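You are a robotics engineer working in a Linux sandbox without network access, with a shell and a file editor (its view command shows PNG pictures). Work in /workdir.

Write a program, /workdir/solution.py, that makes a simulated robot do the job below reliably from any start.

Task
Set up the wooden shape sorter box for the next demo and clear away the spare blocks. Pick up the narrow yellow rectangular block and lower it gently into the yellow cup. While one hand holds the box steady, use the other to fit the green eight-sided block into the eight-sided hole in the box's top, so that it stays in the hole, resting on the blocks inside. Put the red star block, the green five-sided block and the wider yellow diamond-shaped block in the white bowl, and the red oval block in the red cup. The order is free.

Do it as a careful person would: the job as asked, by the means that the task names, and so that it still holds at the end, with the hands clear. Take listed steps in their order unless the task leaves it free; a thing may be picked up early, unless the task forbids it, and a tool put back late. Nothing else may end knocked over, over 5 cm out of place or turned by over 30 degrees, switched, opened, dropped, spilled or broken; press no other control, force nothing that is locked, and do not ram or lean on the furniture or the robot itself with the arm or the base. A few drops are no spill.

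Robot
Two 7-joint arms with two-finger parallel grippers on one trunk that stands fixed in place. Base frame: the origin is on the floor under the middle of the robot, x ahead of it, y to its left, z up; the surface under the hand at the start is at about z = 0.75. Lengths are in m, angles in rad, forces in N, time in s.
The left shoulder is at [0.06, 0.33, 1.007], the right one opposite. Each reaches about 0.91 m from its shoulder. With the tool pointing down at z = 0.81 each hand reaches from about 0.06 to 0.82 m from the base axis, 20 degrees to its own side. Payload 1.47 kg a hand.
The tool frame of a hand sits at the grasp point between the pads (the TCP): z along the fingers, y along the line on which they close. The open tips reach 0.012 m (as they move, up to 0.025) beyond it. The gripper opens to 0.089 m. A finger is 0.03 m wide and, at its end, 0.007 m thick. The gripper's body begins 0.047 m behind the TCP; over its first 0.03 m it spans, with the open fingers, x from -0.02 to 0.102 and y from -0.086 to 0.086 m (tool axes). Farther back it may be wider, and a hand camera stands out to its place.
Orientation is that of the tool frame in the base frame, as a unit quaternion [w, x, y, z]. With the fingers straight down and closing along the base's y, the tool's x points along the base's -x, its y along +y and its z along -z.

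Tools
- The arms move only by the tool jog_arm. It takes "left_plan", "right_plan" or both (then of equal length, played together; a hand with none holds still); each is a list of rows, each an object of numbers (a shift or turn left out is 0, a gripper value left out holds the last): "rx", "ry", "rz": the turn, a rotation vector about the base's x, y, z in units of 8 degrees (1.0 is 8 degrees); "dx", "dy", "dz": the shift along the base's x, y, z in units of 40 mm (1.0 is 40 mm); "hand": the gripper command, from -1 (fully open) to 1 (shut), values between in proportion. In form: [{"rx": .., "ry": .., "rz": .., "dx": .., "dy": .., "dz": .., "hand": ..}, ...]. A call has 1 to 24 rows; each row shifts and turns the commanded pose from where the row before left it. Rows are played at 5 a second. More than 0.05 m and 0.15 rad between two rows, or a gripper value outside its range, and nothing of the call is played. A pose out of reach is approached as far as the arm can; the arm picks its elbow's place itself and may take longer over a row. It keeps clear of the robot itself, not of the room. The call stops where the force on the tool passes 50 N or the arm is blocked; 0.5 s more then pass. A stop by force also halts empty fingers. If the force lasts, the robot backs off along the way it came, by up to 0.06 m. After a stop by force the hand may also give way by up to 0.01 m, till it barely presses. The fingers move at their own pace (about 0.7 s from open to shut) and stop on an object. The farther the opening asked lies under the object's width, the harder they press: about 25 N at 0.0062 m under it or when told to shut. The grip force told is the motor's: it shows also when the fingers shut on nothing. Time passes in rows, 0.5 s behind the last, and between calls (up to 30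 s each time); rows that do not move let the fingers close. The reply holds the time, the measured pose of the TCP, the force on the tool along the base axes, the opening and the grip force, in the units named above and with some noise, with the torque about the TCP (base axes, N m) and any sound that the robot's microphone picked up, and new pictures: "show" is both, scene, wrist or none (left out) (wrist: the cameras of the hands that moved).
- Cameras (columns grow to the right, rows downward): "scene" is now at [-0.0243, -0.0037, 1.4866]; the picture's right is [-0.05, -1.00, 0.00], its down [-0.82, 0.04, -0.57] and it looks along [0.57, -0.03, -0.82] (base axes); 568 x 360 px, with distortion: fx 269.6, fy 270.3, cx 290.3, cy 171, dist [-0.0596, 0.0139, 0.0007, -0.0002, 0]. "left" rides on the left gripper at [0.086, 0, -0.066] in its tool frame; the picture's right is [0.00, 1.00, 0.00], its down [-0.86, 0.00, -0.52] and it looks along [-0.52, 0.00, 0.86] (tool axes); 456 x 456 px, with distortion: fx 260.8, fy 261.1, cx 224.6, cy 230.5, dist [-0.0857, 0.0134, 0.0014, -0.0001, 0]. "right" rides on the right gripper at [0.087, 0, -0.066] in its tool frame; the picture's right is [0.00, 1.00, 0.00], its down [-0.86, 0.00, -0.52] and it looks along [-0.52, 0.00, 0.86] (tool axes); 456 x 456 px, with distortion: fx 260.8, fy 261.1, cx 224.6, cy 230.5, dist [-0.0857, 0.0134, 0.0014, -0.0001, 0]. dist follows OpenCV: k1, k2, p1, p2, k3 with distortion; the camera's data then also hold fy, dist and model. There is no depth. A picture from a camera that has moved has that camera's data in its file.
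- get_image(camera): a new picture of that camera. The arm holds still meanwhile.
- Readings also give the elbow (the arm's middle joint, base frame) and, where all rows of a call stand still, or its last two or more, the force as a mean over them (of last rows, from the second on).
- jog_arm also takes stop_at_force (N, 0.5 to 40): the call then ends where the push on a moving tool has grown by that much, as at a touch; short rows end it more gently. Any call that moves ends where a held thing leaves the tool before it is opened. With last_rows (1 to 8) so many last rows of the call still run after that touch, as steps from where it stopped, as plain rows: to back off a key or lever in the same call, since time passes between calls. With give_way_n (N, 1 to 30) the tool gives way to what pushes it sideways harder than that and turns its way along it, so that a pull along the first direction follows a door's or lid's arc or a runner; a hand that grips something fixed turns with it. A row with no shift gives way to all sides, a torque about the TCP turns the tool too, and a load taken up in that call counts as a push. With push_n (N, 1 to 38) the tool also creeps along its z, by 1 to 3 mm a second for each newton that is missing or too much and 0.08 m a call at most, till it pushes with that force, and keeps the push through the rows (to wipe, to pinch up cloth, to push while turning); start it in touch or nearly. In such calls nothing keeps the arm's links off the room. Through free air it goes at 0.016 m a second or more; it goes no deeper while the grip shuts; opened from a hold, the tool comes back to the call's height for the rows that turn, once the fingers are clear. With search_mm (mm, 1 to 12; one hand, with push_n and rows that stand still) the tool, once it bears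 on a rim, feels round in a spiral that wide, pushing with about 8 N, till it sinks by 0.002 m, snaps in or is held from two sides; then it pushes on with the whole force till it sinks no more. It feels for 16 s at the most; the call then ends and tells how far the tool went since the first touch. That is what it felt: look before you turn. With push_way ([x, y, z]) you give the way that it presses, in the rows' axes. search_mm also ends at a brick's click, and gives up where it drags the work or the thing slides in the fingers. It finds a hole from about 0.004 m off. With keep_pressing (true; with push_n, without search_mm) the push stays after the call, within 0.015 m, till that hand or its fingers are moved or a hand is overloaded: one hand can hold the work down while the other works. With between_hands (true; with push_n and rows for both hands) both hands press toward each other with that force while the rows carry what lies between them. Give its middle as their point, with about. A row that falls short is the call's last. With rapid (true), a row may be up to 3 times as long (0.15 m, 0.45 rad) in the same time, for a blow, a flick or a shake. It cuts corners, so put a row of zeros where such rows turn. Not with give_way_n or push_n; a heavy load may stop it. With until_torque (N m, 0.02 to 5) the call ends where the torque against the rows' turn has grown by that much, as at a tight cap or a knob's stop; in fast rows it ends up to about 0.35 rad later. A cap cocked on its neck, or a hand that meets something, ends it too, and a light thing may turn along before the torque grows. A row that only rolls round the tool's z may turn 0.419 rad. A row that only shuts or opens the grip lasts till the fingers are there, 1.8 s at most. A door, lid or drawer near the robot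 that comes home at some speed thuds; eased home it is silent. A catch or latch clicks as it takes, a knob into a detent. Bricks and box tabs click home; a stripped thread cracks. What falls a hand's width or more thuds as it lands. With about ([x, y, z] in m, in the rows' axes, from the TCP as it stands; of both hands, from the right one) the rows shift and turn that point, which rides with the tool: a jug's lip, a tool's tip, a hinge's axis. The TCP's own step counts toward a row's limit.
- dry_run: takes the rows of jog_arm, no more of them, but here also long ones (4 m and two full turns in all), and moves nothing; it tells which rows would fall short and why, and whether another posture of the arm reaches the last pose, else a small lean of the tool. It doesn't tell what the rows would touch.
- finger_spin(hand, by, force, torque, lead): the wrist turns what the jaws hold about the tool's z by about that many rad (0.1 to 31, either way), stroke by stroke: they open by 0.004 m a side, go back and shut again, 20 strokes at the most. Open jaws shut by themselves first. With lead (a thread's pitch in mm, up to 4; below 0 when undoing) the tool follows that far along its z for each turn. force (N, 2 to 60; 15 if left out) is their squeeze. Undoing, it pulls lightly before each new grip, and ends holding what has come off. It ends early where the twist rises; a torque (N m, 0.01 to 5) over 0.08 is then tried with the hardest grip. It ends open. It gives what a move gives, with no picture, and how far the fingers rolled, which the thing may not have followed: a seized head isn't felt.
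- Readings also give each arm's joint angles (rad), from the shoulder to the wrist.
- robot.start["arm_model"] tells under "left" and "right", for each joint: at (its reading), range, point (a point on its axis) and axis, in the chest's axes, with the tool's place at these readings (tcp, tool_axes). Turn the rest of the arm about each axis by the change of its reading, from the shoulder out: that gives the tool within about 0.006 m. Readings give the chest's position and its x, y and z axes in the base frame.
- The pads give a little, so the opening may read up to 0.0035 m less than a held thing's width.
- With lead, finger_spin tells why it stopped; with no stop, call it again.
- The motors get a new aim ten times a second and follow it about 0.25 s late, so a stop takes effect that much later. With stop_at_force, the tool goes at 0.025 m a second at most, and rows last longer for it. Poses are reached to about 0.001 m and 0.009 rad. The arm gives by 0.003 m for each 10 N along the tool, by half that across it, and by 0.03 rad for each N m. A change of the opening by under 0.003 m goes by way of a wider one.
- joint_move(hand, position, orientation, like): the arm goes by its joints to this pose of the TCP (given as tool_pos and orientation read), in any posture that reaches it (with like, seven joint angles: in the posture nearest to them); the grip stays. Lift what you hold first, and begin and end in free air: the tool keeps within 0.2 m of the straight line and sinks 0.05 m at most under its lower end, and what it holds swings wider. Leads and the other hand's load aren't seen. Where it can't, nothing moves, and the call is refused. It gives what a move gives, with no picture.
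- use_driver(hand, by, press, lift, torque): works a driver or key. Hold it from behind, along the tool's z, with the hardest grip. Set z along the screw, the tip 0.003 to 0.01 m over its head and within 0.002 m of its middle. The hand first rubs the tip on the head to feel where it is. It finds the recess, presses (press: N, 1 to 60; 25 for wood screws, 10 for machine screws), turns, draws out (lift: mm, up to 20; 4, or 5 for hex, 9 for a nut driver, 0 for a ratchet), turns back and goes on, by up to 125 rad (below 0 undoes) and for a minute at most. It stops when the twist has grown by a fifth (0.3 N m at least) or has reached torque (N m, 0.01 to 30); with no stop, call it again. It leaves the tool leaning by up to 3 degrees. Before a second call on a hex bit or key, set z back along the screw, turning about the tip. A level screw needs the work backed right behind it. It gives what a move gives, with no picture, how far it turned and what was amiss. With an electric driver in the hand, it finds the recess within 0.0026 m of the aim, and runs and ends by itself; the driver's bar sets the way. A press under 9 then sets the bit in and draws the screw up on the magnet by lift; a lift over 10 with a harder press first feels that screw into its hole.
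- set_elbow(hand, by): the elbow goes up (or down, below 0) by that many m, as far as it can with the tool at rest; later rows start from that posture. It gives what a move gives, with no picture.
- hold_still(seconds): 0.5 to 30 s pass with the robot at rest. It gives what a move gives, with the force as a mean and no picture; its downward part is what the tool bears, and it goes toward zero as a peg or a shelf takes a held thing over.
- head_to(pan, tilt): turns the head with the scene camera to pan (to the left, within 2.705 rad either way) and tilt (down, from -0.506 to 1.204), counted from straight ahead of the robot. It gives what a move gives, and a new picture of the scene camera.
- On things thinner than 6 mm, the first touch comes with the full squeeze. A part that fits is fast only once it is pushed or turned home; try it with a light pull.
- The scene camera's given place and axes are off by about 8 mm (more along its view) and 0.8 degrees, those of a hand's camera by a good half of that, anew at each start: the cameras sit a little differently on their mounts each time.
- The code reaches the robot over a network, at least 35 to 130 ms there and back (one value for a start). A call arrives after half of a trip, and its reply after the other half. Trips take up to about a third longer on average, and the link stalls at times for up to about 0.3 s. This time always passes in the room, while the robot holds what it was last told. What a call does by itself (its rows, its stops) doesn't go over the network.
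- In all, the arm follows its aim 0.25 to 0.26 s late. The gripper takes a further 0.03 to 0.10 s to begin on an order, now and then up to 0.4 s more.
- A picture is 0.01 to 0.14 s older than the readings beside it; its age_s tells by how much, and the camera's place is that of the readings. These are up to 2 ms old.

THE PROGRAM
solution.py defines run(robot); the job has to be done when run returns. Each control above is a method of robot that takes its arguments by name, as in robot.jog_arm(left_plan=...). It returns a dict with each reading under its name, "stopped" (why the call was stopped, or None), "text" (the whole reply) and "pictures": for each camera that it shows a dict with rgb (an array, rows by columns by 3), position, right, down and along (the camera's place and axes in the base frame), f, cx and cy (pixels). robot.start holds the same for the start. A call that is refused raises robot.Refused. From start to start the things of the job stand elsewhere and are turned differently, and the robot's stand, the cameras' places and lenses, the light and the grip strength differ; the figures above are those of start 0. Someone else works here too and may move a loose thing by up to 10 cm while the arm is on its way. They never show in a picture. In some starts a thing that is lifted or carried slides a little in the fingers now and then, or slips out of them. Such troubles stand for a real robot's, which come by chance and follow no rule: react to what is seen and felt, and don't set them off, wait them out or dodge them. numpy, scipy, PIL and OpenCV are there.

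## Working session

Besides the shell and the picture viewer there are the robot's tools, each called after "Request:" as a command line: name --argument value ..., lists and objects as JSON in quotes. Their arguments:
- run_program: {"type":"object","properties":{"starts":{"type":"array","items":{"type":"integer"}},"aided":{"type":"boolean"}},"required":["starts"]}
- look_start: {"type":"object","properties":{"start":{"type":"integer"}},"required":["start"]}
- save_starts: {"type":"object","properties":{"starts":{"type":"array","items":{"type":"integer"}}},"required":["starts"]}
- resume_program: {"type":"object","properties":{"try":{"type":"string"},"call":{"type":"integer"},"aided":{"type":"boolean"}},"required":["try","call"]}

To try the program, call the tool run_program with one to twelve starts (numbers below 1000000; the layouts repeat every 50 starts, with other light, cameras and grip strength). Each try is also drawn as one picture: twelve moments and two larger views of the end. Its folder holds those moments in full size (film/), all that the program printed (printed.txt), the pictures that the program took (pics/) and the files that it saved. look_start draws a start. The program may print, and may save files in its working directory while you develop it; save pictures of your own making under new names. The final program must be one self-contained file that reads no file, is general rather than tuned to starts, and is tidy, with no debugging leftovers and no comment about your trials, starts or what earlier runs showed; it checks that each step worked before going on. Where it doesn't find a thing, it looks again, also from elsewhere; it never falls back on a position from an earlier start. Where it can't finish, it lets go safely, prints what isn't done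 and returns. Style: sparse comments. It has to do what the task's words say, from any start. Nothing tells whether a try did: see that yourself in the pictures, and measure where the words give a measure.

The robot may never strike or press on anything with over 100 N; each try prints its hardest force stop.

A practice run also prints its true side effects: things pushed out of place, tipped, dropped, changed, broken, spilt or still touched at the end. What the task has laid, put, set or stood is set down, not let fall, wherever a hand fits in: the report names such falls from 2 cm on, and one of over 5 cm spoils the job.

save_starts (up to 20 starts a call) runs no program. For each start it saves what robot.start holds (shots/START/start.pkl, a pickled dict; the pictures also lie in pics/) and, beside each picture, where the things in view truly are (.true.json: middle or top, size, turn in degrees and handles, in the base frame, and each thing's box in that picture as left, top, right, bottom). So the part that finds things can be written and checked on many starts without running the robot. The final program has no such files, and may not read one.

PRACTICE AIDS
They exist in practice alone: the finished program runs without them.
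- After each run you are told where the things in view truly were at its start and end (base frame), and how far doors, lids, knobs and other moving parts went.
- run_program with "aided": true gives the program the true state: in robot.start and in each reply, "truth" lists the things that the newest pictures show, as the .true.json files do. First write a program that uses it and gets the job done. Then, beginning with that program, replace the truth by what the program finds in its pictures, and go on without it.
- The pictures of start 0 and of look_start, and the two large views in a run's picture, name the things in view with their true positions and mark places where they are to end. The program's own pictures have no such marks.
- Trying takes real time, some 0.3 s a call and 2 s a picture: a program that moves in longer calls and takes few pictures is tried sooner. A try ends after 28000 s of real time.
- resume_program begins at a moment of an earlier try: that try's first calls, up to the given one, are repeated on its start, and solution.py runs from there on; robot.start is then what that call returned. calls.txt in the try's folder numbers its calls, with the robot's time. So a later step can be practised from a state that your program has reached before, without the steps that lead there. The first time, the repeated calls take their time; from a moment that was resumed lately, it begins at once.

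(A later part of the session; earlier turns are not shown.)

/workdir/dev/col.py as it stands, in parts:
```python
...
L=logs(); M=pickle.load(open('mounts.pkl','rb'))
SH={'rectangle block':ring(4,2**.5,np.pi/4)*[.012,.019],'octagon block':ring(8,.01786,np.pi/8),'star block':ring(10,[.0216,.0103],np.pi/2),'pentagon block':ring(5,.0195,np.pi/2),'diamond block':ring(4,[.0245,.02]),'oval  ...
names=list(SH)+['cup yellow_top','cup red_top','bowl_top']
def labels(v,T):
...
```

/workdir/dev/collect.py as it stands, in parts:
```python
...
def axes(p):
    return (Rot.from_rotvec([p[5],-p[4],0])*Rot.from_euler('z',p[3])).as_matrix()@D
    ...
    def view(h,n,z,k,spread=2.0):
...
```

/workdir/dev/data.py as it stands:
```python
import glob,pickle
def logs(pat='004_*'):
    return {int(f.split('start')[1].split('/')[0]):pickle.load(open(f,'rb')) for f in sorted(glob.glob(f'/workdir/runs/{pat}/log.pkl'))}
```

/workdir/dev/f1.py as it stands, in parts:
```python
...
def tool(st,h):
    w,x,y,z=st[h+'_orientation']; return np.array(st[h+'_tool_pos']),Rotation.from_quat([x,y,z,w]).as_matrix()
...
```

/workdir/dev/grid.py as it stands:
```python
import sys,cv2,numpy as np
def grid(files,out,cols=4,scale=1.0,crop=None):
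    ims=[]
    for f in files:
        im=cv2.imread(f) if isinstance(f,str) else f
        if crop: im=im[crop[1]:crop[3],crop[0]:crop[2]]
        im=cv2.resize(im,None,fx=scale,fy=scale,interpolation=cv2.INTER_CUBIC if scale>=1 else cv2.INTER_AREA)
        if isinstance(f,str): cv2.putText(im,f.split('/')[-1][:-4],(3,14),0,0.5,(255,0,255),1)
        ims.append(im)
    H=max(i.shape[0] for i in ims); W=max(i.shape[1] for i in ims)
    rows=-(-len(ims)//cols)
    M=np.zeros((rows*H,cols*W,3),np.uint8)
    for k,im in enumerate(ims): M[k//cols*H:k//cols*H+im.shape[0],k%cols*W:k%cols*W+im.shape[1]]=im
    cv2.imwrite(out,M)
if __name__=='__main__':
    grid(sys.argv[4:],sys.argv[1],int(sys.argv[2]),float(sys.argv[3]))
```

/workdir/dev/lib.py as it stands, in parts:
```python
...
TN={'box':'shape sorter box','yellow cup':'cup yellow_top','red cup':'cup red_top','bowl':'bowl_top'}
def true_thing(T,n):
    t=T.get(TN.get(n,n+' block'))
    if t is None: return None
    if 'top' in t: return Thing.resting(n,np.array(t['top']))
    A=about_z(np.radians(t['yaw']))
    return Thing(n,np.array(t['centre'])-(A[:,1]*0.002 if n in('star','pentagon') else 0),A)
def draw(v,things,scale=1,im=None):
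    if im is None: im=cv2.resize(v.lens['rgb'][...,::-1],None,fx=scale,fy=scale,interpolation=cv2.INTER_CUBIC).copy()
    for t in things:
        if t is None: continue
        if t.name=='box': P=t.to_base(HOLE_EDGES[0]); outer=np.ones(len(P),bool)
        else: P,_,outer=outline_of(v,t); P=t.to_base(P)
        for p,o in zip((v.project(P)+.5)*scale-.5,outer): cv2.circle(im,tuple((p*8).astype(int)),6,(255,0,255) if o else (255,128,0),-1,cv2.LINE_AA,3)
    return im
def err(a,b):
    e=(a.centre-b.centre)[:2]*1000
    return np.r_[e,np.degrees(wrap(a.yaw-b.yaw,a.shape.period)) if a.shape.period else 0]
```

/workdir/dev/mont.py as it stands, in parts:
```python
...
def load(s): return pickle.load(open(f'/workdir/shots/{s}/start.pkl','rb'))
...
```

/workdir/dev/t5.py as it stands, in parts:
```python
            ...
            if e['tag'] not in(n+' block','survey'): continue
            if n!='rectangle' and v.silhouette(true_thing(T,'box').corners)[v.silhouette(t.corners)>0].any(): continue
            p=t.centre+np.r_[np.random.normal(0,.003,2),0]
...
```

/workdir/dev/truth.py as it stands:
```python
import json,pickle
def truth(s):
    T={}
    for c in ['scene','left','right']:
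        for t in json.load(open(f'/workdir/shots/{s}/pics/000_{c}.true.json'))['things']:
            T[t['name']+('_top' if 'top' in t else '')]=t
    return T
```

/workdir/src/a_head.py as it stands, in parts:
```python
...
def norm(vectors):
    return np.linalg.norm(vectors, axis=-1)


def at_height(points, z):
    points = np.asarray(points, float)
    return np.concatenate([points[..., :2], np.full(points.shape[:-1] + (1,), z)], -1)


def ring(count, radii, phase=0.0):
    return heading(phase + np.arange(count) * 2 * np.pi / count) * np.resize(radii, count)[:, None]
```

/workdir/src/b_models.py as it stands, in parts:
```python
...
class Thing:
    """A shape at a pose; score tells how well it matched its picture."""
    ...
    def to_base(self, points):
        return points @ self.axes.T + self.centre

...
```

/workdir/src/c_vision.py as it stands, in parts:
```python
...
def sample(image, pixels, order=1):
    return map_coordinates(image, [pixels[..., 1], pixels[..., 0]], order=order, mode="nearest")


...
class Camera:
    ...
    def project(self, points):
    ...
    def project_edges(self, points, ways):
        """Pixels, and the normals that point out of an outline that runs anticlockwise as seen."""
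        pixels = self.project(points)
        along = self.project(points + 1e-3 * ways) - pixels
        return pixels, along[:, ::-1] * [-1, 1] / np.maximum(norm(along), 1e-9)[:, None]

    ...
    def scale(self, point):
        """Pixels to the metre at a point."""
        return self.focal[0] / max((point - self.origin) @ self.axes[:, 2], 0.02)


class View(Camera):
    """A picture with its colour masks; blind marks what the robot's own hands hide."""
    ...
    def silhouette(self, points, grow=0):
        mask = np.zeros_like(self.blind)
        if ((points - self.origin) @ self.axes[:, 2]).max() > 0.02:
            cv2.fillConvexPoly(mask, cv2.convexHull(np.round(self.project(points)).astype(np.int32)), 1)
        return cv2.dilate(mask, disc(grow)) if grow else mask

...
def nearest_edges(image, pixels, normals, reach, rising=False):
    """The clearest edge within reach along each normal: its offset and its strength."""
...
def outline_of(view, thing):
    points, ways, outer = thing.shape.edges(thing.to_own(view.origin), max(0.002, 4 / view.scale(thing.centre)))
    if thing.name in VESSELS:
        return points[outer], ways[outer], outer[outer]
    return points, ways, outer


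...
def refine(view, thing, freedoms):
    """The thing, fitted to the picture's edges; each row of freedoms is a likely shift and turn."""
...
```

```bash
cd /workdir/dev && cat > t6.py <<'EOF'
from lib import *
L=logs(); M=pickle.load(open('/workdir/dev/mounts.pkl','rb')); D=pickle.load(open('cands.pkl','rb'))
np.set_printoptions(precision=2,suppress=True,linewidth=150)
def feats(v,t):
    P,W,O=outline_of(v,t); px,n=v.project_edges(t.to_base(P),W@t.axes.T)
    off,st=nearest_edges(v.rgb,px,n,2)
    xx,xy,yy=(sample(p,px) for p in v.tensor); nx,ny=n.T
    ac=xx*nx*nx+2*xy*nx*ny+yy*ny*ny; al=np.clip(ac/(xx+yy+2),0,1)
    m=v.masks[t.shape.colour]; i,o=(sample(m,px+k*n,0) for k in(-2.5,2.5))
    w=np.where(O,1,.6); w=w/w.sum()
    col=np.where(O,i-2*o,i)
    near=np.exp(-.5*(off/0.7)**2); c=st/(st+10)
    sil=v.silhouette(t.corners,1)>0; big=v.silhouette(t.corners,int(0.007*v.scale(t.centre)))>0
    left=m[big&~sil].sum()/sil.sum()
    return dict(score=t.score,near=w@(near*c),al=w@(al**8*c),both=w@(near*al**6*c),col=w@col,left=left)
R=[]
for s,i,n,c,A,F in D:
    e=L[s][i]; v=View(e['pic'],M[s,e['cam']]); t=Thing(n,c,A); r=[]
    for a,l,k,c2,A2,sc,sh in F:
        f=Thing(k,c2,A2,sc); d=feats(v,f); d['share']=sh; E=err(f,t)
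        d.update(ok=a and not l and abs(E[2])<6 and norm(E[:2])<(4 if e['tag']!='survey' else 10),l=l,a=a); r.append(d)
    R.append((n,e['tag']=='survey',r,s,i))
def test(name,fn):
    print(name)
    for far in(0,1):
        o=''
        for n in GOALS:
            G=[];S=[]
            for m,f,r,s,i in R:
                if m!=n or f!=far: continue
                good=max([fn(d) for d in r if d['ok']],default=-9); bad=max([fn(d) for d in r if not d['a'] or d['l']]); G.append(good-bad); S.append(good)
            o+=f' {n[:4]} {np.sort(G)[:2]} {np.median(G):.2f}/{min(S):.2f}'
        print('  ',o)
for k in('score','share','near','al','both'): test(k,lambda d:d[k])
test('mix',lambda d:d['both']+.15*d['col']-.03*d['l'])
test('mix2',lambda d:d['both']+.15*d['col']-.03*d['l']-d['left'])
test('mix3',lambda d:d['al']+.15*d['col']-.03*d['l']-d['left'])
test('mix4',lambda d:.5*d['al']+.5*d['both']+.1*d['col']-.05*d['l']-.5*d['left'])
EOF
time python t6.py
```

```text
score
    rect [0.02 0.04] 0.12/0.79 oval [0.35 0.36] 0.42/0.90 star [0.22 0.22] 0.27/0.86 pent [0.09 0.11] 0.14/0.84 diam [0.19 0.28] 0.30/0.86 octa [-0.01  0.  ] 0.08/0.83
    rect [0.   0.03] 0.06/0.81 oval [-9.71  0.11] 0.32/-9.00 star [0.02 0.07] 0.23/0.75 pent [-0.13 -0.11] 0.02/0.80 diam [0.09 0.18] 0.23/0.88 octa [-10.02 -10.  ] 0.03/-9.00
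share
    rect [-0.07  0.08] 0.10/0.71 oval [0.34 0.36] 0.41/0.87 star [0.12 0.16] 0.24/0.74 pent [0.12 0.14] 0.37/0.79 diam [0.22 0.22] 0.27/0.87 octa [0.15 0.16] 0.25/0.75
    rect [0.01 0.06] 0.13/0.84 oval [-9.63  0.1 ] 0.32/-9.00 star [0.05 0.11] 0.21/0.84 pent [-0.13  0.  ] 0.09/0.71 diam [0.   0.07] 0.21/0.79 octa [-9.86 -9.83] 0.08/-9.00
near
    rect [0.   0.02] 0.06/0.45 oval [0.23 0.32] 0.34/0.56 star [0.17 0.18] 0.20/0.59 pent [0.2 0.2] 0.31/0.53 diam [0.23 0.24] 0.26/0.60 octa [0.11 0.14] 0.20/0.54
    rect [-0.03  0.01] 0.12/0.53 oval [-9.39  0.15] 0.30/-9.00 star [0.02 0.13] 0.22/0.57 pent [-0.04  0.03] 0.13/0.50 diam [0.09 0.13] 0.22/0.55 octa [-9.58 -9.58] 0.17/-9.00
al
    rect [0.01 0.01] 0.08/0.48 oval [0.25 0.28] 0.34/0.49 star [0.17 0.18] 0.19/0.46 pent [0.17 0.17] 0.22/0.56 diam [0.14 0.19] 0.23/0.46 octa [0.14 0.16] 0.23/0.52
    rect [-0.    0.01] 0.05/0.44 oval [-9.38  0.14] 0.31/-9.00 star [-0.11 -0.03] 0.14/0.25 pent [-0.06  0.01] 0.11/0.39 diam [0.07 0.11] 0.15/0.34 octa [-9.44 -9.39] 0.19/-9.00
both
    rect [-0.01  0.02] 0.07/0.33 oval [0.24 0.33] 0.36/0.42 star [0.15 0.16] 0.18/0.43 pent [0.21 0.22] 0.30/0.42 diam [0.21 0.22] 0.25/0.42 octa [0.15 0.18] 0.24/0.46
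    rect [-0.02  0.02] 0.07/0.33 oval [-9.27  0.19] 0.35/-9.00 star [-0.09  0.04] 0.19/0.25 pent [0.02 0.03] 0.14/0.36 diam [0.12 0.13] 0.19/0.30 octa [-9.34 -9.28] 0.24/-9.00
mix
    rect [0.05 0.06] 0.11/0.43 oval [0.34 0.43] 0.45/0.56 star [0.19 0.2 ] 0.22/0.55 pent [0.22 0.23] 0.32/0.51 diam [0.28 0.32] 0.36/0.56 octa [0.14 0.18] 0.25/0.52
    rect [0.01 0.09] 0.14/0.48 oval [-9.35  0.29] 0.43/-9.00 star [0.   0.07] 0.24/0.34 pent [0.02 0.02] 0.15/0.47 diam [0.19 0.19] 0.28/0.45 octa [-9.45 -9.42] 0.24/-9.00
mix2
    rect [0.05 0.06] 0.12/0.43 oval [0.42 0.45] 0.50/0.56 star [0.21 0.22] 0.24/0.55 pent [0.23 0.24] 0.33/0.51 diam [0.28 0.32] 0.38/0.56 octa [0.14 0.18] 0.25/0.52
    rect [0.02 0.09] 0.14/0.44 oval [-9.35  0.29] 0.44/-9.00 star [0.07 0.07] 0.26/0.34 pent [0.02 0.02] 0.15/0.47 diam [0.2  0.22] 0.30/0.45 octa [-9.45 -9.42] 0.24/-9.00
mix3
    rect [0.03 0.05] 0.14/0.58 oval [0.4  0.43] 0.48/0.63 star [0.24 0.24] 0.27/0.58 pent [0.19 0.2 ] 0.23/0.64 diam [0.2  0.29] 0.33/0.59 octa [0.14 0.15] 0.23/0.58
    rect [0.04 0.05] 0.11/0.46 oval [-9.45  0.18] 0.42/-9.00 star [0.05 0.06] 0.20/0.35 pent [-0.07  0.01] 0.12/0.50 diam [0.18 0.2 ] 0.24/0.49 octa [-9.59 -9.51] 0.18/-9.00
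mix4
    rect [0.07 0.07] 0.13/0.47 oval [0.36 0.41] 0.47/0.55 star [0.2  0.21] 0.23/0.53 pent [0.21 0.22] 0.27/0.55 diam [0.25 0.32] 0.35/0.53 octa [0.15 0.17] 0.24/0.53
    rect [0.04 0.09] 0.13/0.47 oval [-9.34  0.29] 0.42/-9.00 star [0.   0.05] 0.21/0.31 pent [-0.02  0.02] 0.15/0.45 diam [0.17 0.21] 0.26/0.42 octa [-9.44 -9.44] 0.21/-9.00
real	0m13.314s
user	0m13.149s
sys	0m0.360s
```

```bash
cd /workdir/dev && python - <<'EOF'
import pickle,numpy as np,json
np.set_printoptions(precision=3,suppress=True,linewidth=170)
S=pickle.load(open('/workdir/shots/0/start.pkl','rb'))
print([k for k in S])
for h in('left','right'):
    m=S['arm_model'][h]; print(h,json.dumps(m)[:1200] if h=='left' else '')
print({k:v for k,v in S['pictures']['left'].items() if k!='rgb'})
P=np.array([np.r_[S['left_tool_pos'],S['right_tool_pos'],S['left_joint angles'][6],S['right_joint angles'][6]] for S in (pickle.load(open(f'/workdir/shots/{s}/start.pkl','rb')) for s in range(40))])
print(P.min(0),P.max(0))
from data import logs
L=logs()
J=np.array([e['state'][e['cam']+'_joint angles']+e['state'][e['cam']+'_elbow'] for s in L for e in L[s] if e['cam']!='scene'])
print(J.min(0),J.max(0))
EOF
cat > t7.py <<'EOF'
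from lib import *
L=logs()
ims=[e['pic']['rgb'][...,::-1] for s in (1,4) for e in L[s] if e['tag']=='fingers' and e['cam']=='right']
grid(ims,'/workdir/dev/g.png',3,1.2)
EOF
python t7.py
```

```text
['stopped', 'text', 'time', 'left_tool_pos', 'left_orientation', 'left_ft_force', 'left_ft_torque', 'left_opening', 'left_grip_force', 'left_joint angles', 'left_elbow', 'right_tool_pos', 'right_orientation', 'right_ft_force', 'right_ft_torque', 'right_opening', 'right_grip_force', 'right_joint angles', 'right_elbow', 'chest position', 'chest axes', 'head pan, tilt', 'pictures', 'arm_model']
left {"at": [-0.59044, -0.24993, -0.19216, 1.84394, -0.04695, 1.54322, 2.36614], "range": [[-3.05433, 3.05433], [-2.02458, 2.05949], [-3.05433, 3.05433], [-0.05236, 3.15905], [-3.05433, 3.05433], [-1.65806, 3.10669], [-3.05433, 3.05433]], "point": [[0.06, 0.33, 0.0], [0.06, 0.33, 0.0], [-0.0002, 0.2897, 0.2839], [0.0357, 0.3258, 0.2966], [0.2792, 0.5695, 0.3646], [0.2792, 0.5695, 0.3646], [0.3334, 0.6227, 0.2675]], "axis": [[0.0, 0.0, -1.0], [-0.5567, 0.8307, 0.0], [0.2055, 0.1377, -0.9689], [-0.7001, 0.7124, -0.0472], [-0.7139, -0.6997, 0.0276], [-0.7, 0.7142, -0.0003], [-0.0001, 0.0003, 1.0]], "slides": [false, false, false, false, false, false, false], "tcp": [0.3335, 0.6227, 0.1177], "tool_axes": [[-1.0, 0.0001, -0.0001], [0.0001, 1.0, -0.0003], [0.0001, -0.0003, -1.0]]}
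right 
{'position': array([0.248, 0.622, 1.191]), 'right': array([-0.001,  1.   ,  0.001]), 'down': array([0.856, 0.   , 0.517]), 'along': array([ 0.517,  0.001, -0.856]), 'f': 260.8, 'cx': 224.6, 'cy': 230.5, 'fy': 261.1, 'dist': array([-0.086,  0.013,  0.001, -0.   ,  0.   ]), 'model': 'radial', 'age_s': 0.026}
[ 0.333  0.072  1.084  0.311 -0.28   1.108 -2.559 -2.482] [ 0.522  0.641  1.211  0.436 -0.092  1.208  2.543 -2.361]
[-2.754 -1.005 -0.712  0.784 -1.004  0.634 -2.147 -0.089 -0.587  1.116] [0.853 1.157 2.522 2.772 0.831 1.602 1.997 0.334 0.526 1.308]
```

View /workdir/dev/g.png

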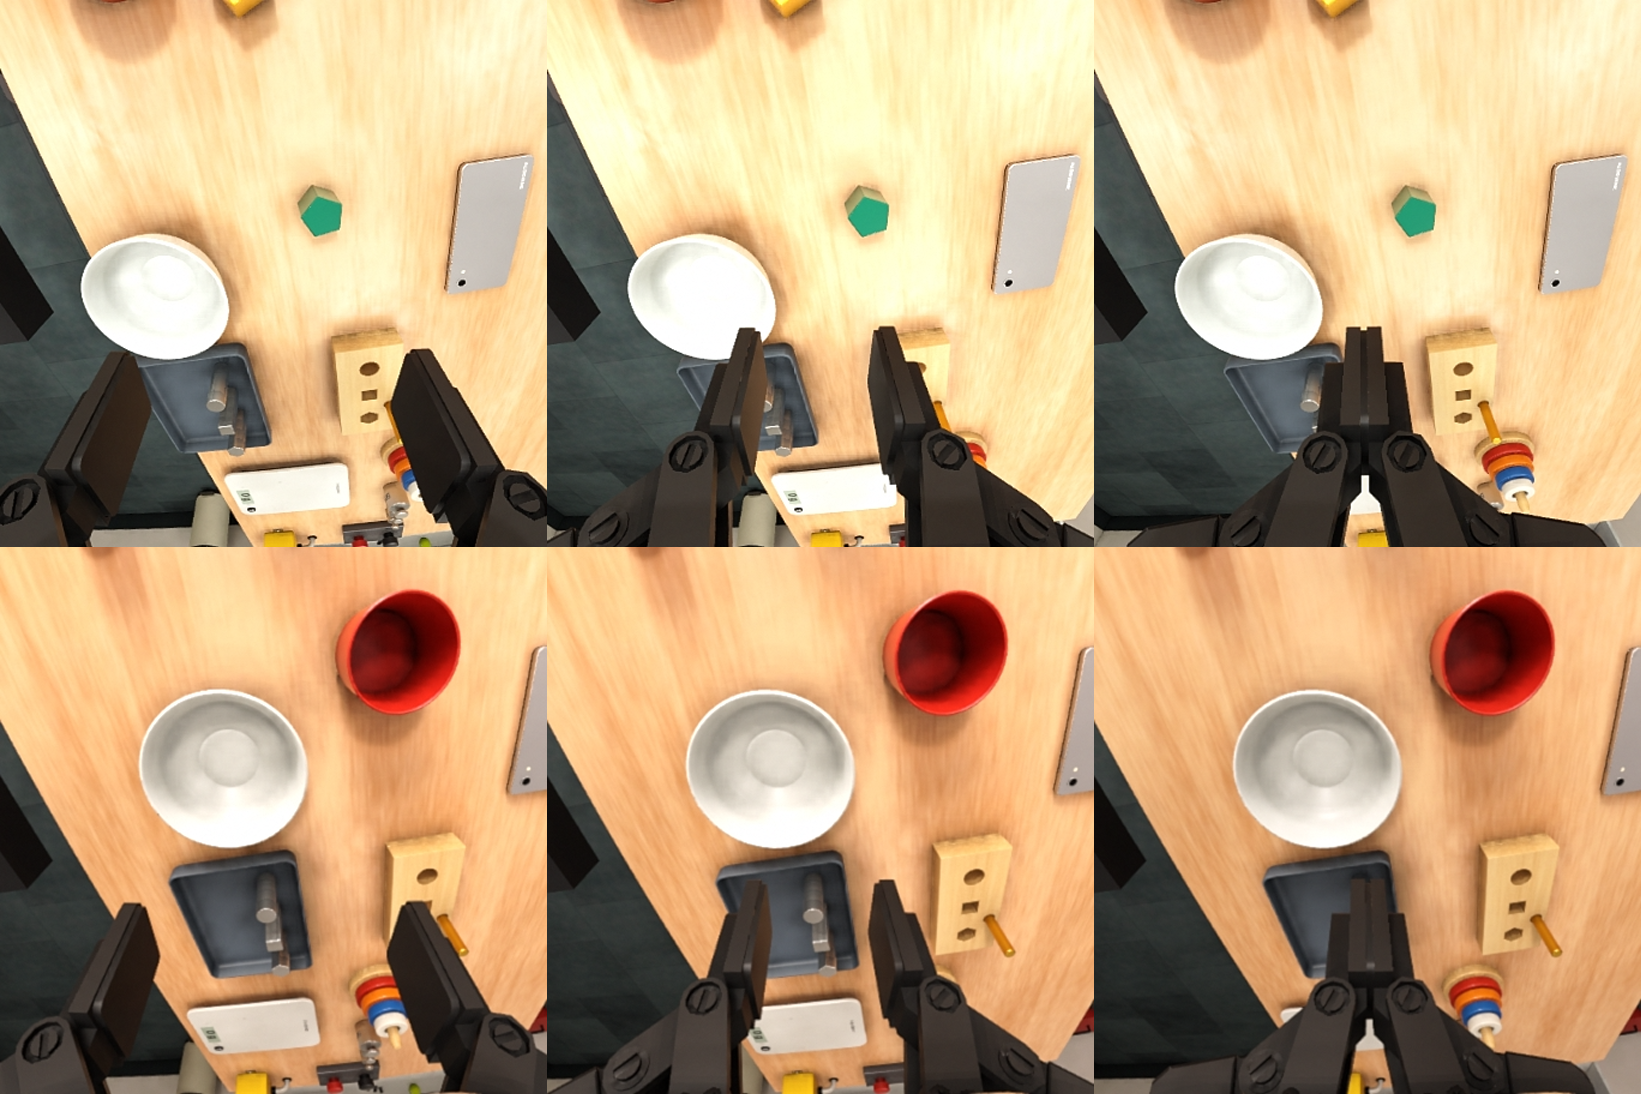

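```bash
cd /workdir/dev && cat > t7.py <<'EOF'
from lib import *
L=logs(); M=pickle.load(open('/workdir/dev/mounts.pkl','rb'))
for n in VESSELS:
    D=[]
    for s in range(40):
        t=true_thing(truth(s),n)
        if t is not None: D.append(min(norm((t.centre-p)[:2]) for p in SHOULDER.values()))
    print(n,np.round(np.sort(D)[::-1][:16],3))
ims=[]
for n in VESSELS:
  k=0
  for s in L:
    T=L[s][-1]['all']
    for e in L[s]:
        if e['tag']!=TN[n] or k>=4: continue
        v=View(e['pic'],M[s,e['cam']]); t=refine(v,true_thing(T,n),ON_LEVEL[:2]); sc=3 if n!='bowl' else 1.7
        im=draw(v,[t] if k%2 else [],sc)
        if k%2:
          for r,z in ((t.shape.radius-.003,t.shape.height),({'yellow cup':.026,'red cup':.03,'bowl':.026}[n],.005)):
            for p in (v.project(at_height(ring(40,r)+t.centre[:2],TABLE+z))+.5)*sc-.5: cv2.circle(im,tuple((p*8).astype(int)),8,(255,0,0),-1,cv2.LINE_AA,3)
        u=(v.project(t.centre+[0,0,.01])*sc).astype(int).clip(240,int(456*sc)-240)
        ims.append(im[u[1]-240:u[1]+240,u[0]-240:u[0]+240].copy()); k+=1
grid(ims,'/workdir/dev/g.png',4)
print([t for t in json.load(open('/workdir/shots/4/pics/000_scene.true.json'))['things'] if 'cup' in t['name']])
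EOF
sed -i '1s/^/import json\n/' t7.py; python t7.py
```

```text
yellow cup [0.801 0.786 0.753 0.75  0.746 0.743 0.738 0.733 0.733 0.733 0.725 0.725
 0.724 0.723 0.711 0.706]
red cup [0.76  0.727 0.711 0.704 0.687 0.682 0.673 0.67  0.664 0.658 0.638 0.636
 0.632 0.631 0.631 0.628]
bowl [0.716 0.52  0.513 0.495 0.482 0.481 0.468 0.464 0.461 0.442 0.44  0.439
 0.437 0.433 0.428 0.423]
[{'name': 'cup yellow', 'top': [0.68, -0.013, 0.754], 'size': [0.043, 0.043], 'yaw': 41.0}, {'name': 'cup red', 'top': [0.626, -0.264, 0.754], 'size': [0.05, 0.05], 'yaw': 1.0}]
```

View /workdir/dev/g.png

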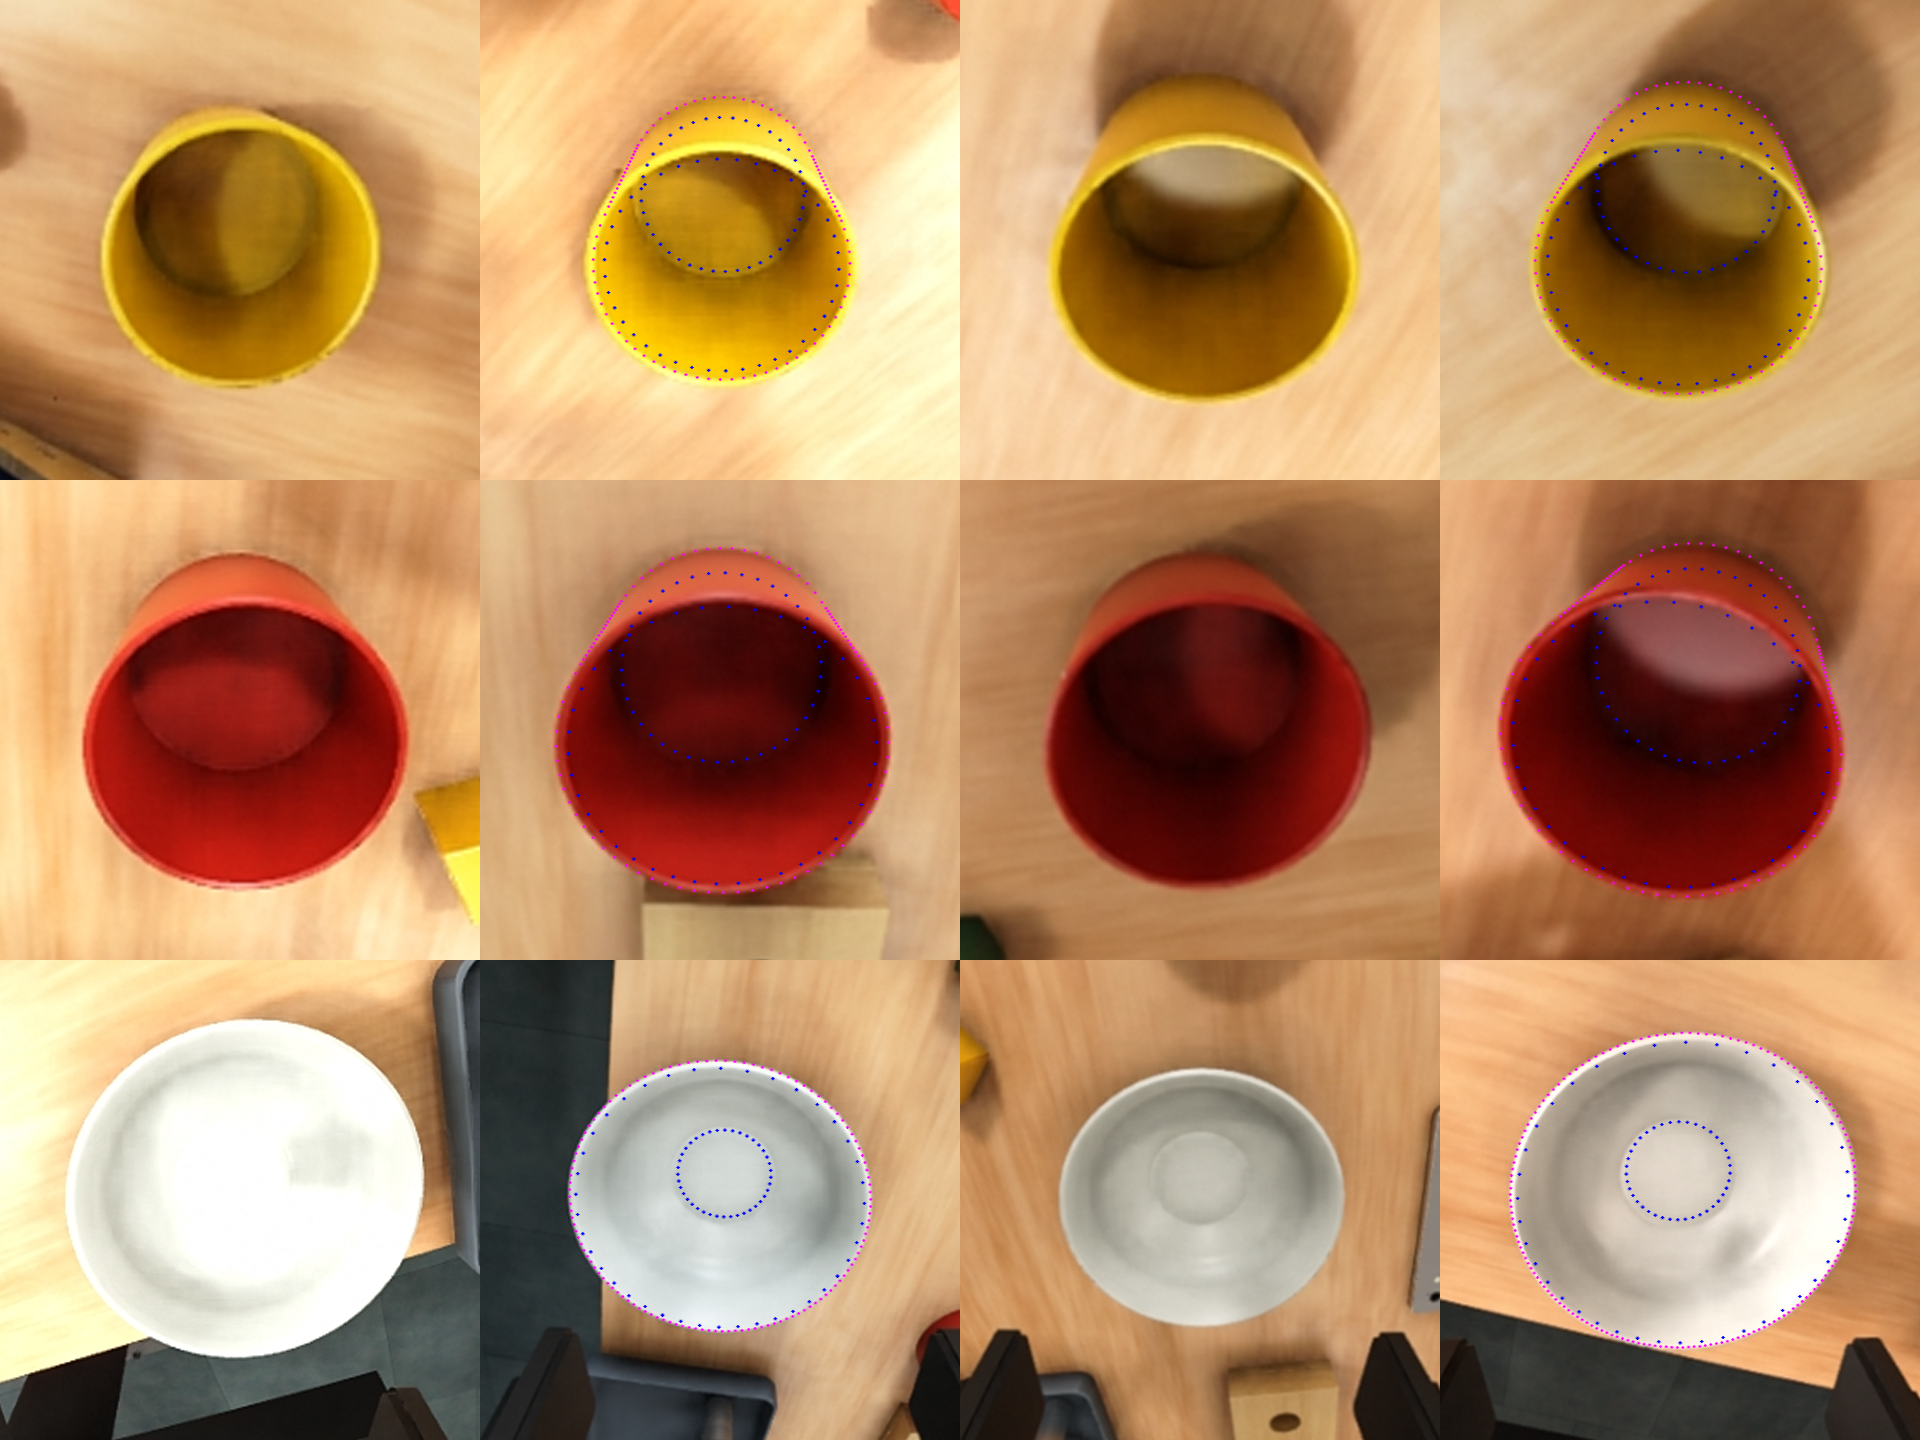

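```bash
cd /workdir && cat > src/a_head.py <<'EOF'
"""Shape sorter job: clear the spare blocks into the cups and the bowl, and seat the octagon in its hole."""
import itertools

import cv2
import numpy as np
from scipy.ndimage import map_coordinates
from scipy.spatial.transform import Rotation

TABLE = 0.75
UP = np.array([0.0, 0.0, 1.0])


def turn(vectors):
    vectors = np.array(vectors, float)
    return Rotation.from_rotvec(vectors.reshape(-1, 3)).as_matrix().reshape(vectors.shape + (3,))


def about_z(angle):
    return turn(np.multiply.outer(angle, UP))


def wrap(angle, period=2 * np.pi):
    return (angle + period / 2) % period - period / 2


def heading(angle):
    return np.stack([np.cos(angle), np.sin(angle)], -1)


def bearing(vectors):
    return np.arctan2(vectors[..., 1], vectors[..., 0])


def norm(vectors):
    return np.linalg.norm(vectors, axis=-1)


def unit(vectors):
    return vectors / np.maximum(norm(vectors), 1e-9)[..., None]


def dot(a, b):
    return (a * b).sum(-1)


def excess(value, limit, scale):
    """A cost that is nothing up to the limit and one at scale beyond it."""
    return np.maximum((value - limit) / scale, 0) ** 2


def at_height(points, z):
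    points = np.asarray(points, float)
    return np.concatenate([points[..., :2], np.full(points.shape[:-1] + (1,), z)], -1)


def ring(count, radii, phase=0.0):
    return heading(phase + np.arange(count) * 2 * np.pi / count) * np.resize(radii, count)[:, None]


def along_lines(starts, ends, spacing):
    """Evenly spaced points on line segments, with each one's direction and segment."""
    counts = np.maximum(1, np.round(norm(ends - starts) / spacing)).astype(int)
    which = np.repeat(np.arange(len(starts)), counts)
    share = np.concatenate([(np.arange(n) + 0.5) / n for n in counts])
    ways = (ends - starts)[which]
    return starts[which] + share[:, None] * ways, unit(ways), which
EOF
cat > src/b_models.py <<'EOF'


# ---------------------------------------------------------------- the things

class Shape:
    """A prism or cone about its own z.

    grips: the directions in which the pads close on it; faces: the sides that it can lie on;
    cavity: the radii and heights of a vessel's inside."""

    def __init__(self, colour, outline, period=0.0, grips=(), faces=(0,), height=0.04, taper=1.0, cavity=None):
        self.colour, self.outline, self.period, self.height, self.cavity = colour, outline, period, height, cavity
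        self.radius = norm(outline).max()
        self.grips = np.r_[at_height(heading(np.array(grips, float)), 0), [UP]]
        self.top, self.foot = at_height(outline, height / 2), at_height(outline * taper, -height / 2)
        self.corners = np.r_[self.top, self.foot]
        self.next = np.roll(np.arange(len(outline)), -1)
        self.sides = unit(np.cross(self.foot - self.top, self.top[self.next] - self.top))
        self.convex = cv2.isContourConvex(outline.astype(np.float32))
        downs = [self.sides[face] if self.convex else self.sides[face] + self.sides[face + 1] for face in faces]
        self.lying = [turn([0, np.pi / 2, 0]) @ about_z(-bearing(down)) for down in downs]

    def edges(self, eye, spacing):
        """Points, directions and silhouette flags of the edges that are seen from eye (own frame)."""
        side = dot(eye - self.top, self.sides) > 0
        lines = []
        for loop, sign in ((self.top, 1), (self.foot, -1)):
            faced = sign * eye[2] > self.height / 2
            for i in np.flatnonzero(side | faced):
                lines.append((*(loop[i], loop[self.next[i]])[::sign if faced else -sign], side[i] != faced))
        for i in np.flatnonzero(side != np.roll(side, 1)):
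            lines.append((*(self.top[i], self.foot[i])[::1 if side[i] else -1], True))
        if self.cavity:
            lines = [line for line in lines if line[2]]
            if self.colour != "white":
                lip = at_height(unit(self.outline) * self.cavity[0][-1], self.height / 2)
                lines += [(a, b, False) for a, b in zip(lip, lip[self.next])]
        starts, ends, outer = map(np.array, zip(*lines))
        points, ways, which = along_lines(starts, ends, spacing)
        outer = outer[which]
        if self.convex:
            return points, ways, outer
        toward = unit(eye - points)
        seen = ~self.contains(points[:, None] + np.arange(0.003, 0.05, 0.004)[:, None] * toward[:, None]).any(1)
        beside = points + 0.0015 * np.cross(ways, toward)
        outer &= ~self.contains(beside[:, None] - np.arange(0, 0.06, 0.003)[:, None] * toward[:, None]).any(1)
        return points[seen], ways[seen], outer[seen]

    def contains(self, points):
        count = len(self.outline)
        i = np.floor((bearing(points) - bearing(self.outline[0])) / (2 * np.pi) * count).astype(int) % count
        return (dot(points - self.top[i], self.sides[i]) < 0) & (np.abs(points[..., 2]) < self.height / 2)


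SQUARE = ring(4, np.sqrt(2), np.pi / 4)
QUARTER, FIFTH, EIGHTH = np.pi / 2, 2 * np.pi / 5, np.pi / 4
SHAPES = {
    "box": Shape("wood", SQUARE * [0.071, 0.07], height=0.143),
    "bowl": Shape("white", ring(40, 0.069), height=0.056, taper=0.55,
                  cavity=([0.028, 0.04, 0.05, 0.059, 0.066], [0.007, 0.011, 0.019, 0.032, 0.056])),
    "yellow cup": Shape("yellow", ring(32, 0.035), height=0.059, taper=0.88, cavity=([0.028, 0.0325], [0.004, 0.059])),
    "red cup": Shape("red", ring(32, 0.0398), height=0.062, taper=0.89, cavity=([0.032, 0.0372], [0.004, 0.062])),
    "rectangle": Shape("yellow", SQUARE * [0.0115, 0.0185], np.pi, [0, QUARTER], faces=(0, 1)),
    "oval": Shape("red", ring(24, 1, -np.pi / 24) * [0.015, 0.022], np.pi, [0, QUARTER]),
    "diamond": Shape("yellow", ring(4, [0.0238, 0.0195]), np.pi, [0.884, -0.884], faces=(0, 1)),
    "star": Shape("red", ring(10, [0.0206, 0.0108], QUARTER), FIFTH, QUARTER + np.arange(5) * FIFTH),
    "pentagon": Shape("green", ring(5, 0.0189, QUARTER), FIFTH, QUARTER + np.arange(5) * FIFTH),
    "octagon": Shape("green", ring(8, 0.0175, EIGHTH / 2), EIGHTH, np.arange(4) * EIGHTH),
}
GOALS = {"rectangle": "yellow cup", "oval": "red cup", "diamond": "bowl", "star": "bowl", "pentagon": "bowl",
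         "octagon": "box"}
VESSELS = ("bowl", "yellow cup", "red cup")
BOX_TOP = TABLE + SHAPES["box"].height
SEAT = BOX_TOP - 0.036  # the top of the blocks under the eight-sided hole
HOLE = np.array([-0.0279, -0.0315])
HOLES = [ring(8, 0.0194, EIGHTH / 2) + HOLE, SQUARE * 0.0154 + [-0.029, 0.0291],
         ring(10, [0.0243, 0.0115], 0.481) + [0.0282, 0.0092]]


class Thing:
    """A shape at a pose; score tells how well it matched its picture, spread how far off it may be."""

    def __init__(self, name, centre, axes=np.eye(3), score=0.0, spread=0.003):
        self.name, self.shape = name, SHAPES[name]
        self.centre, self.axes, self.score, self.spread = np.array(centre, float), axes, score, spread
        self.corners = self.to_base(self.shape.corners)
        self.bottom, self.top = self.corners[:, 2].min(), self.corners[:, 2].max()

    @classmethod
    def resting(cls, name, place, axes=np.eye(3), level=TABLE, score=0.0):
        return cls(name, at_height(place, level - (SHAPES[name].corners @ axes[2]).min()), axes, score)

    @property
    def sure(self):
        return self.score > (0.55 if self.name == "box" else 0.68 if self.name in VESSELS else 0.33)

    @property
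    def upright(self):
        return abs(self.axes[2, 2]) > 0.8

    def to_base(self, points):
        return points @ self.axes.T + self.centre

    def to_own(self, points):
        return (points - self.centre) @ self.axes

    def moved(self, shift, spin=(0, 0, 0)):
        return Thing(self.name, self.centre + shift, turn(spin) @ self.axes, self.score, self.spread)

    def beside(self, points):
        """How far points lie outside this thing's footprint."""
        ways = ring(16, 1, bearing(self.axes[:, 0 if self.upright else 2]))
        return (points[..., :2] @ ways.T - (self.corners[:, :2] @ ways.T).max(0)).max(-1)

    def floor(self, points):
        """The height at which this thing bears something at points."""
        if self.shape.cavity:
            return TABLE + np.interp(norm(points[..., :2] - self.centre[:2]), *self.shape.cavity)
        return self.top

    def room(self, points, entered=False):
        """How far points are from this thing, taken as a column; an entered vessel is hollow."""
        side, above = self.beside(points), points[..., 2] - self.top
        if self.shape.cavity:
            inner = np.interp(points[..., 2] - TABLE, *self.shape.cavity[::-1])
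            side = np.where(entered, np.maximum(inner - norm(points[..., :2] - self.centre[:2]), side - 0.03), side)
        return np.where((side > 0) & (above > 0), np.hypot(side, above), np.maximum(side, above))
EOF
cat > src/c_vision.py <<'EOF'


# ---------------------------------------------------------------- seeing

CELL = 0.003
GRID = np.stack(np.meshgrid(np.arange(0.15, 1.0, CELL), np.arange(-0.66, 0.6, CELL), indexing="ij"), -1)
ON_LEVEL = np.diag([0.004, 0.004, 0, 0, 0, 0.15])[[0, 1, 5]]
TILTING = np.diag([0.004, 0.004, 0.002, 0.1, 0.1, 0.15])
HOLE_EDGES = along_lines(*(at_height(np.concatenate([np.roll(hole, step, 0) for hole in HOLES]), (BOX_TOP - TABLE) / 2)
                           for step in (1, 0)), 0.0035)[:2]


def disc(radius):
    size = 2 * int(round(radius)) + 1
    return cv2.getStructuringElement(cv2.MORPH_ELLIPSE, (size, size))


def sample(image, pixels):
    return map_coordinates(image, [pixels[..., 1], pixels[..., 0]], order=1, mode="nearest")


def pixel_at(image, pixels):
    index = (pixels + 0.5).astype(int)
    return image[index[..., 1].clip(0, image.shape[0] - 1), index[..., 0].clip(0, image.shape[1] - 1)]


def mean_under(image, kernel):
    return cv2.filter2D(image, -1, kernel.astype(np.float32) / kernel.sum(), borderType=cv2.BORDER_CONSTANT)


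def shifts_within(reach, step):
    line = np.arange(-np.ceil(reach / step), np.ceil(reach / step) + 1) * step
    return np.stack(np.meshgrid(line, line), -1).reshape(-1, 1, 2)


def best_of(things):
    return max(things, key=lambda thing: thing.score, default=None)


def camera_pose(picture):
    return np.array(picture["position"], float), np.array([picture[key] for key in ("right", "down", "along")]).T


class Camera:
    """A lens at a pose; mount corrects that pose (shift and turn, in the camera's own axes)."""

    def __init__(self, lens, origin, axes, mount):
        self.origin, self.axes = origin + axes @ mount[:3], axes @ turn(mount[3:])
        self.focal, self.middle = np.array([lens["f"], lens["fy"]]), np.array([lens["cx"], lens["cy"]])
        self.dist = np.array(lens["dist"], float)

    def project(self, points):
        local = (points - self.origin) @ self.axes
        x, y = np.moveaxis(np.clip(local[..., :2] / np.maximum(local[..., 2:], 1e-3), -2, 2), -1, 0)
        k1, k2, p1, p2, k3 = self.dist
        r = x * x + y * y
        gain = 1 + r * (k1 + r * (k2 + r * k3))
        bent = [x * gain + 2 * p1 * x * y + p2 * (r + 2 * x * x), y * gain + p1 * (r + 2 * y * y) + 2 * p2 * x * y]
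        return np.stack(bent, -1) * self.focal + self.middle

    def project_edges(self, points, ways):
        """Pixels, and the normals that point out of an outline that runs anticlockwise as seen."""
        pixels = self.project(points)
        return pixels, unit(self.project(points + 1e-3 * ways) - pixels)[..., ::-1] * [-1, 1]

    def on_level(self, pixel, z):
        flat = cv2.undistortPoints(((pixel - self.middle) / self.focal).reshape(1, 1, 2), np.eye(3), self.dist)
        ray = self.axes @ np.r_[flat[0, 0], 1]
        return self.origin + ray * (z - self.origin[2]) / min(ray[2], -1e-3)

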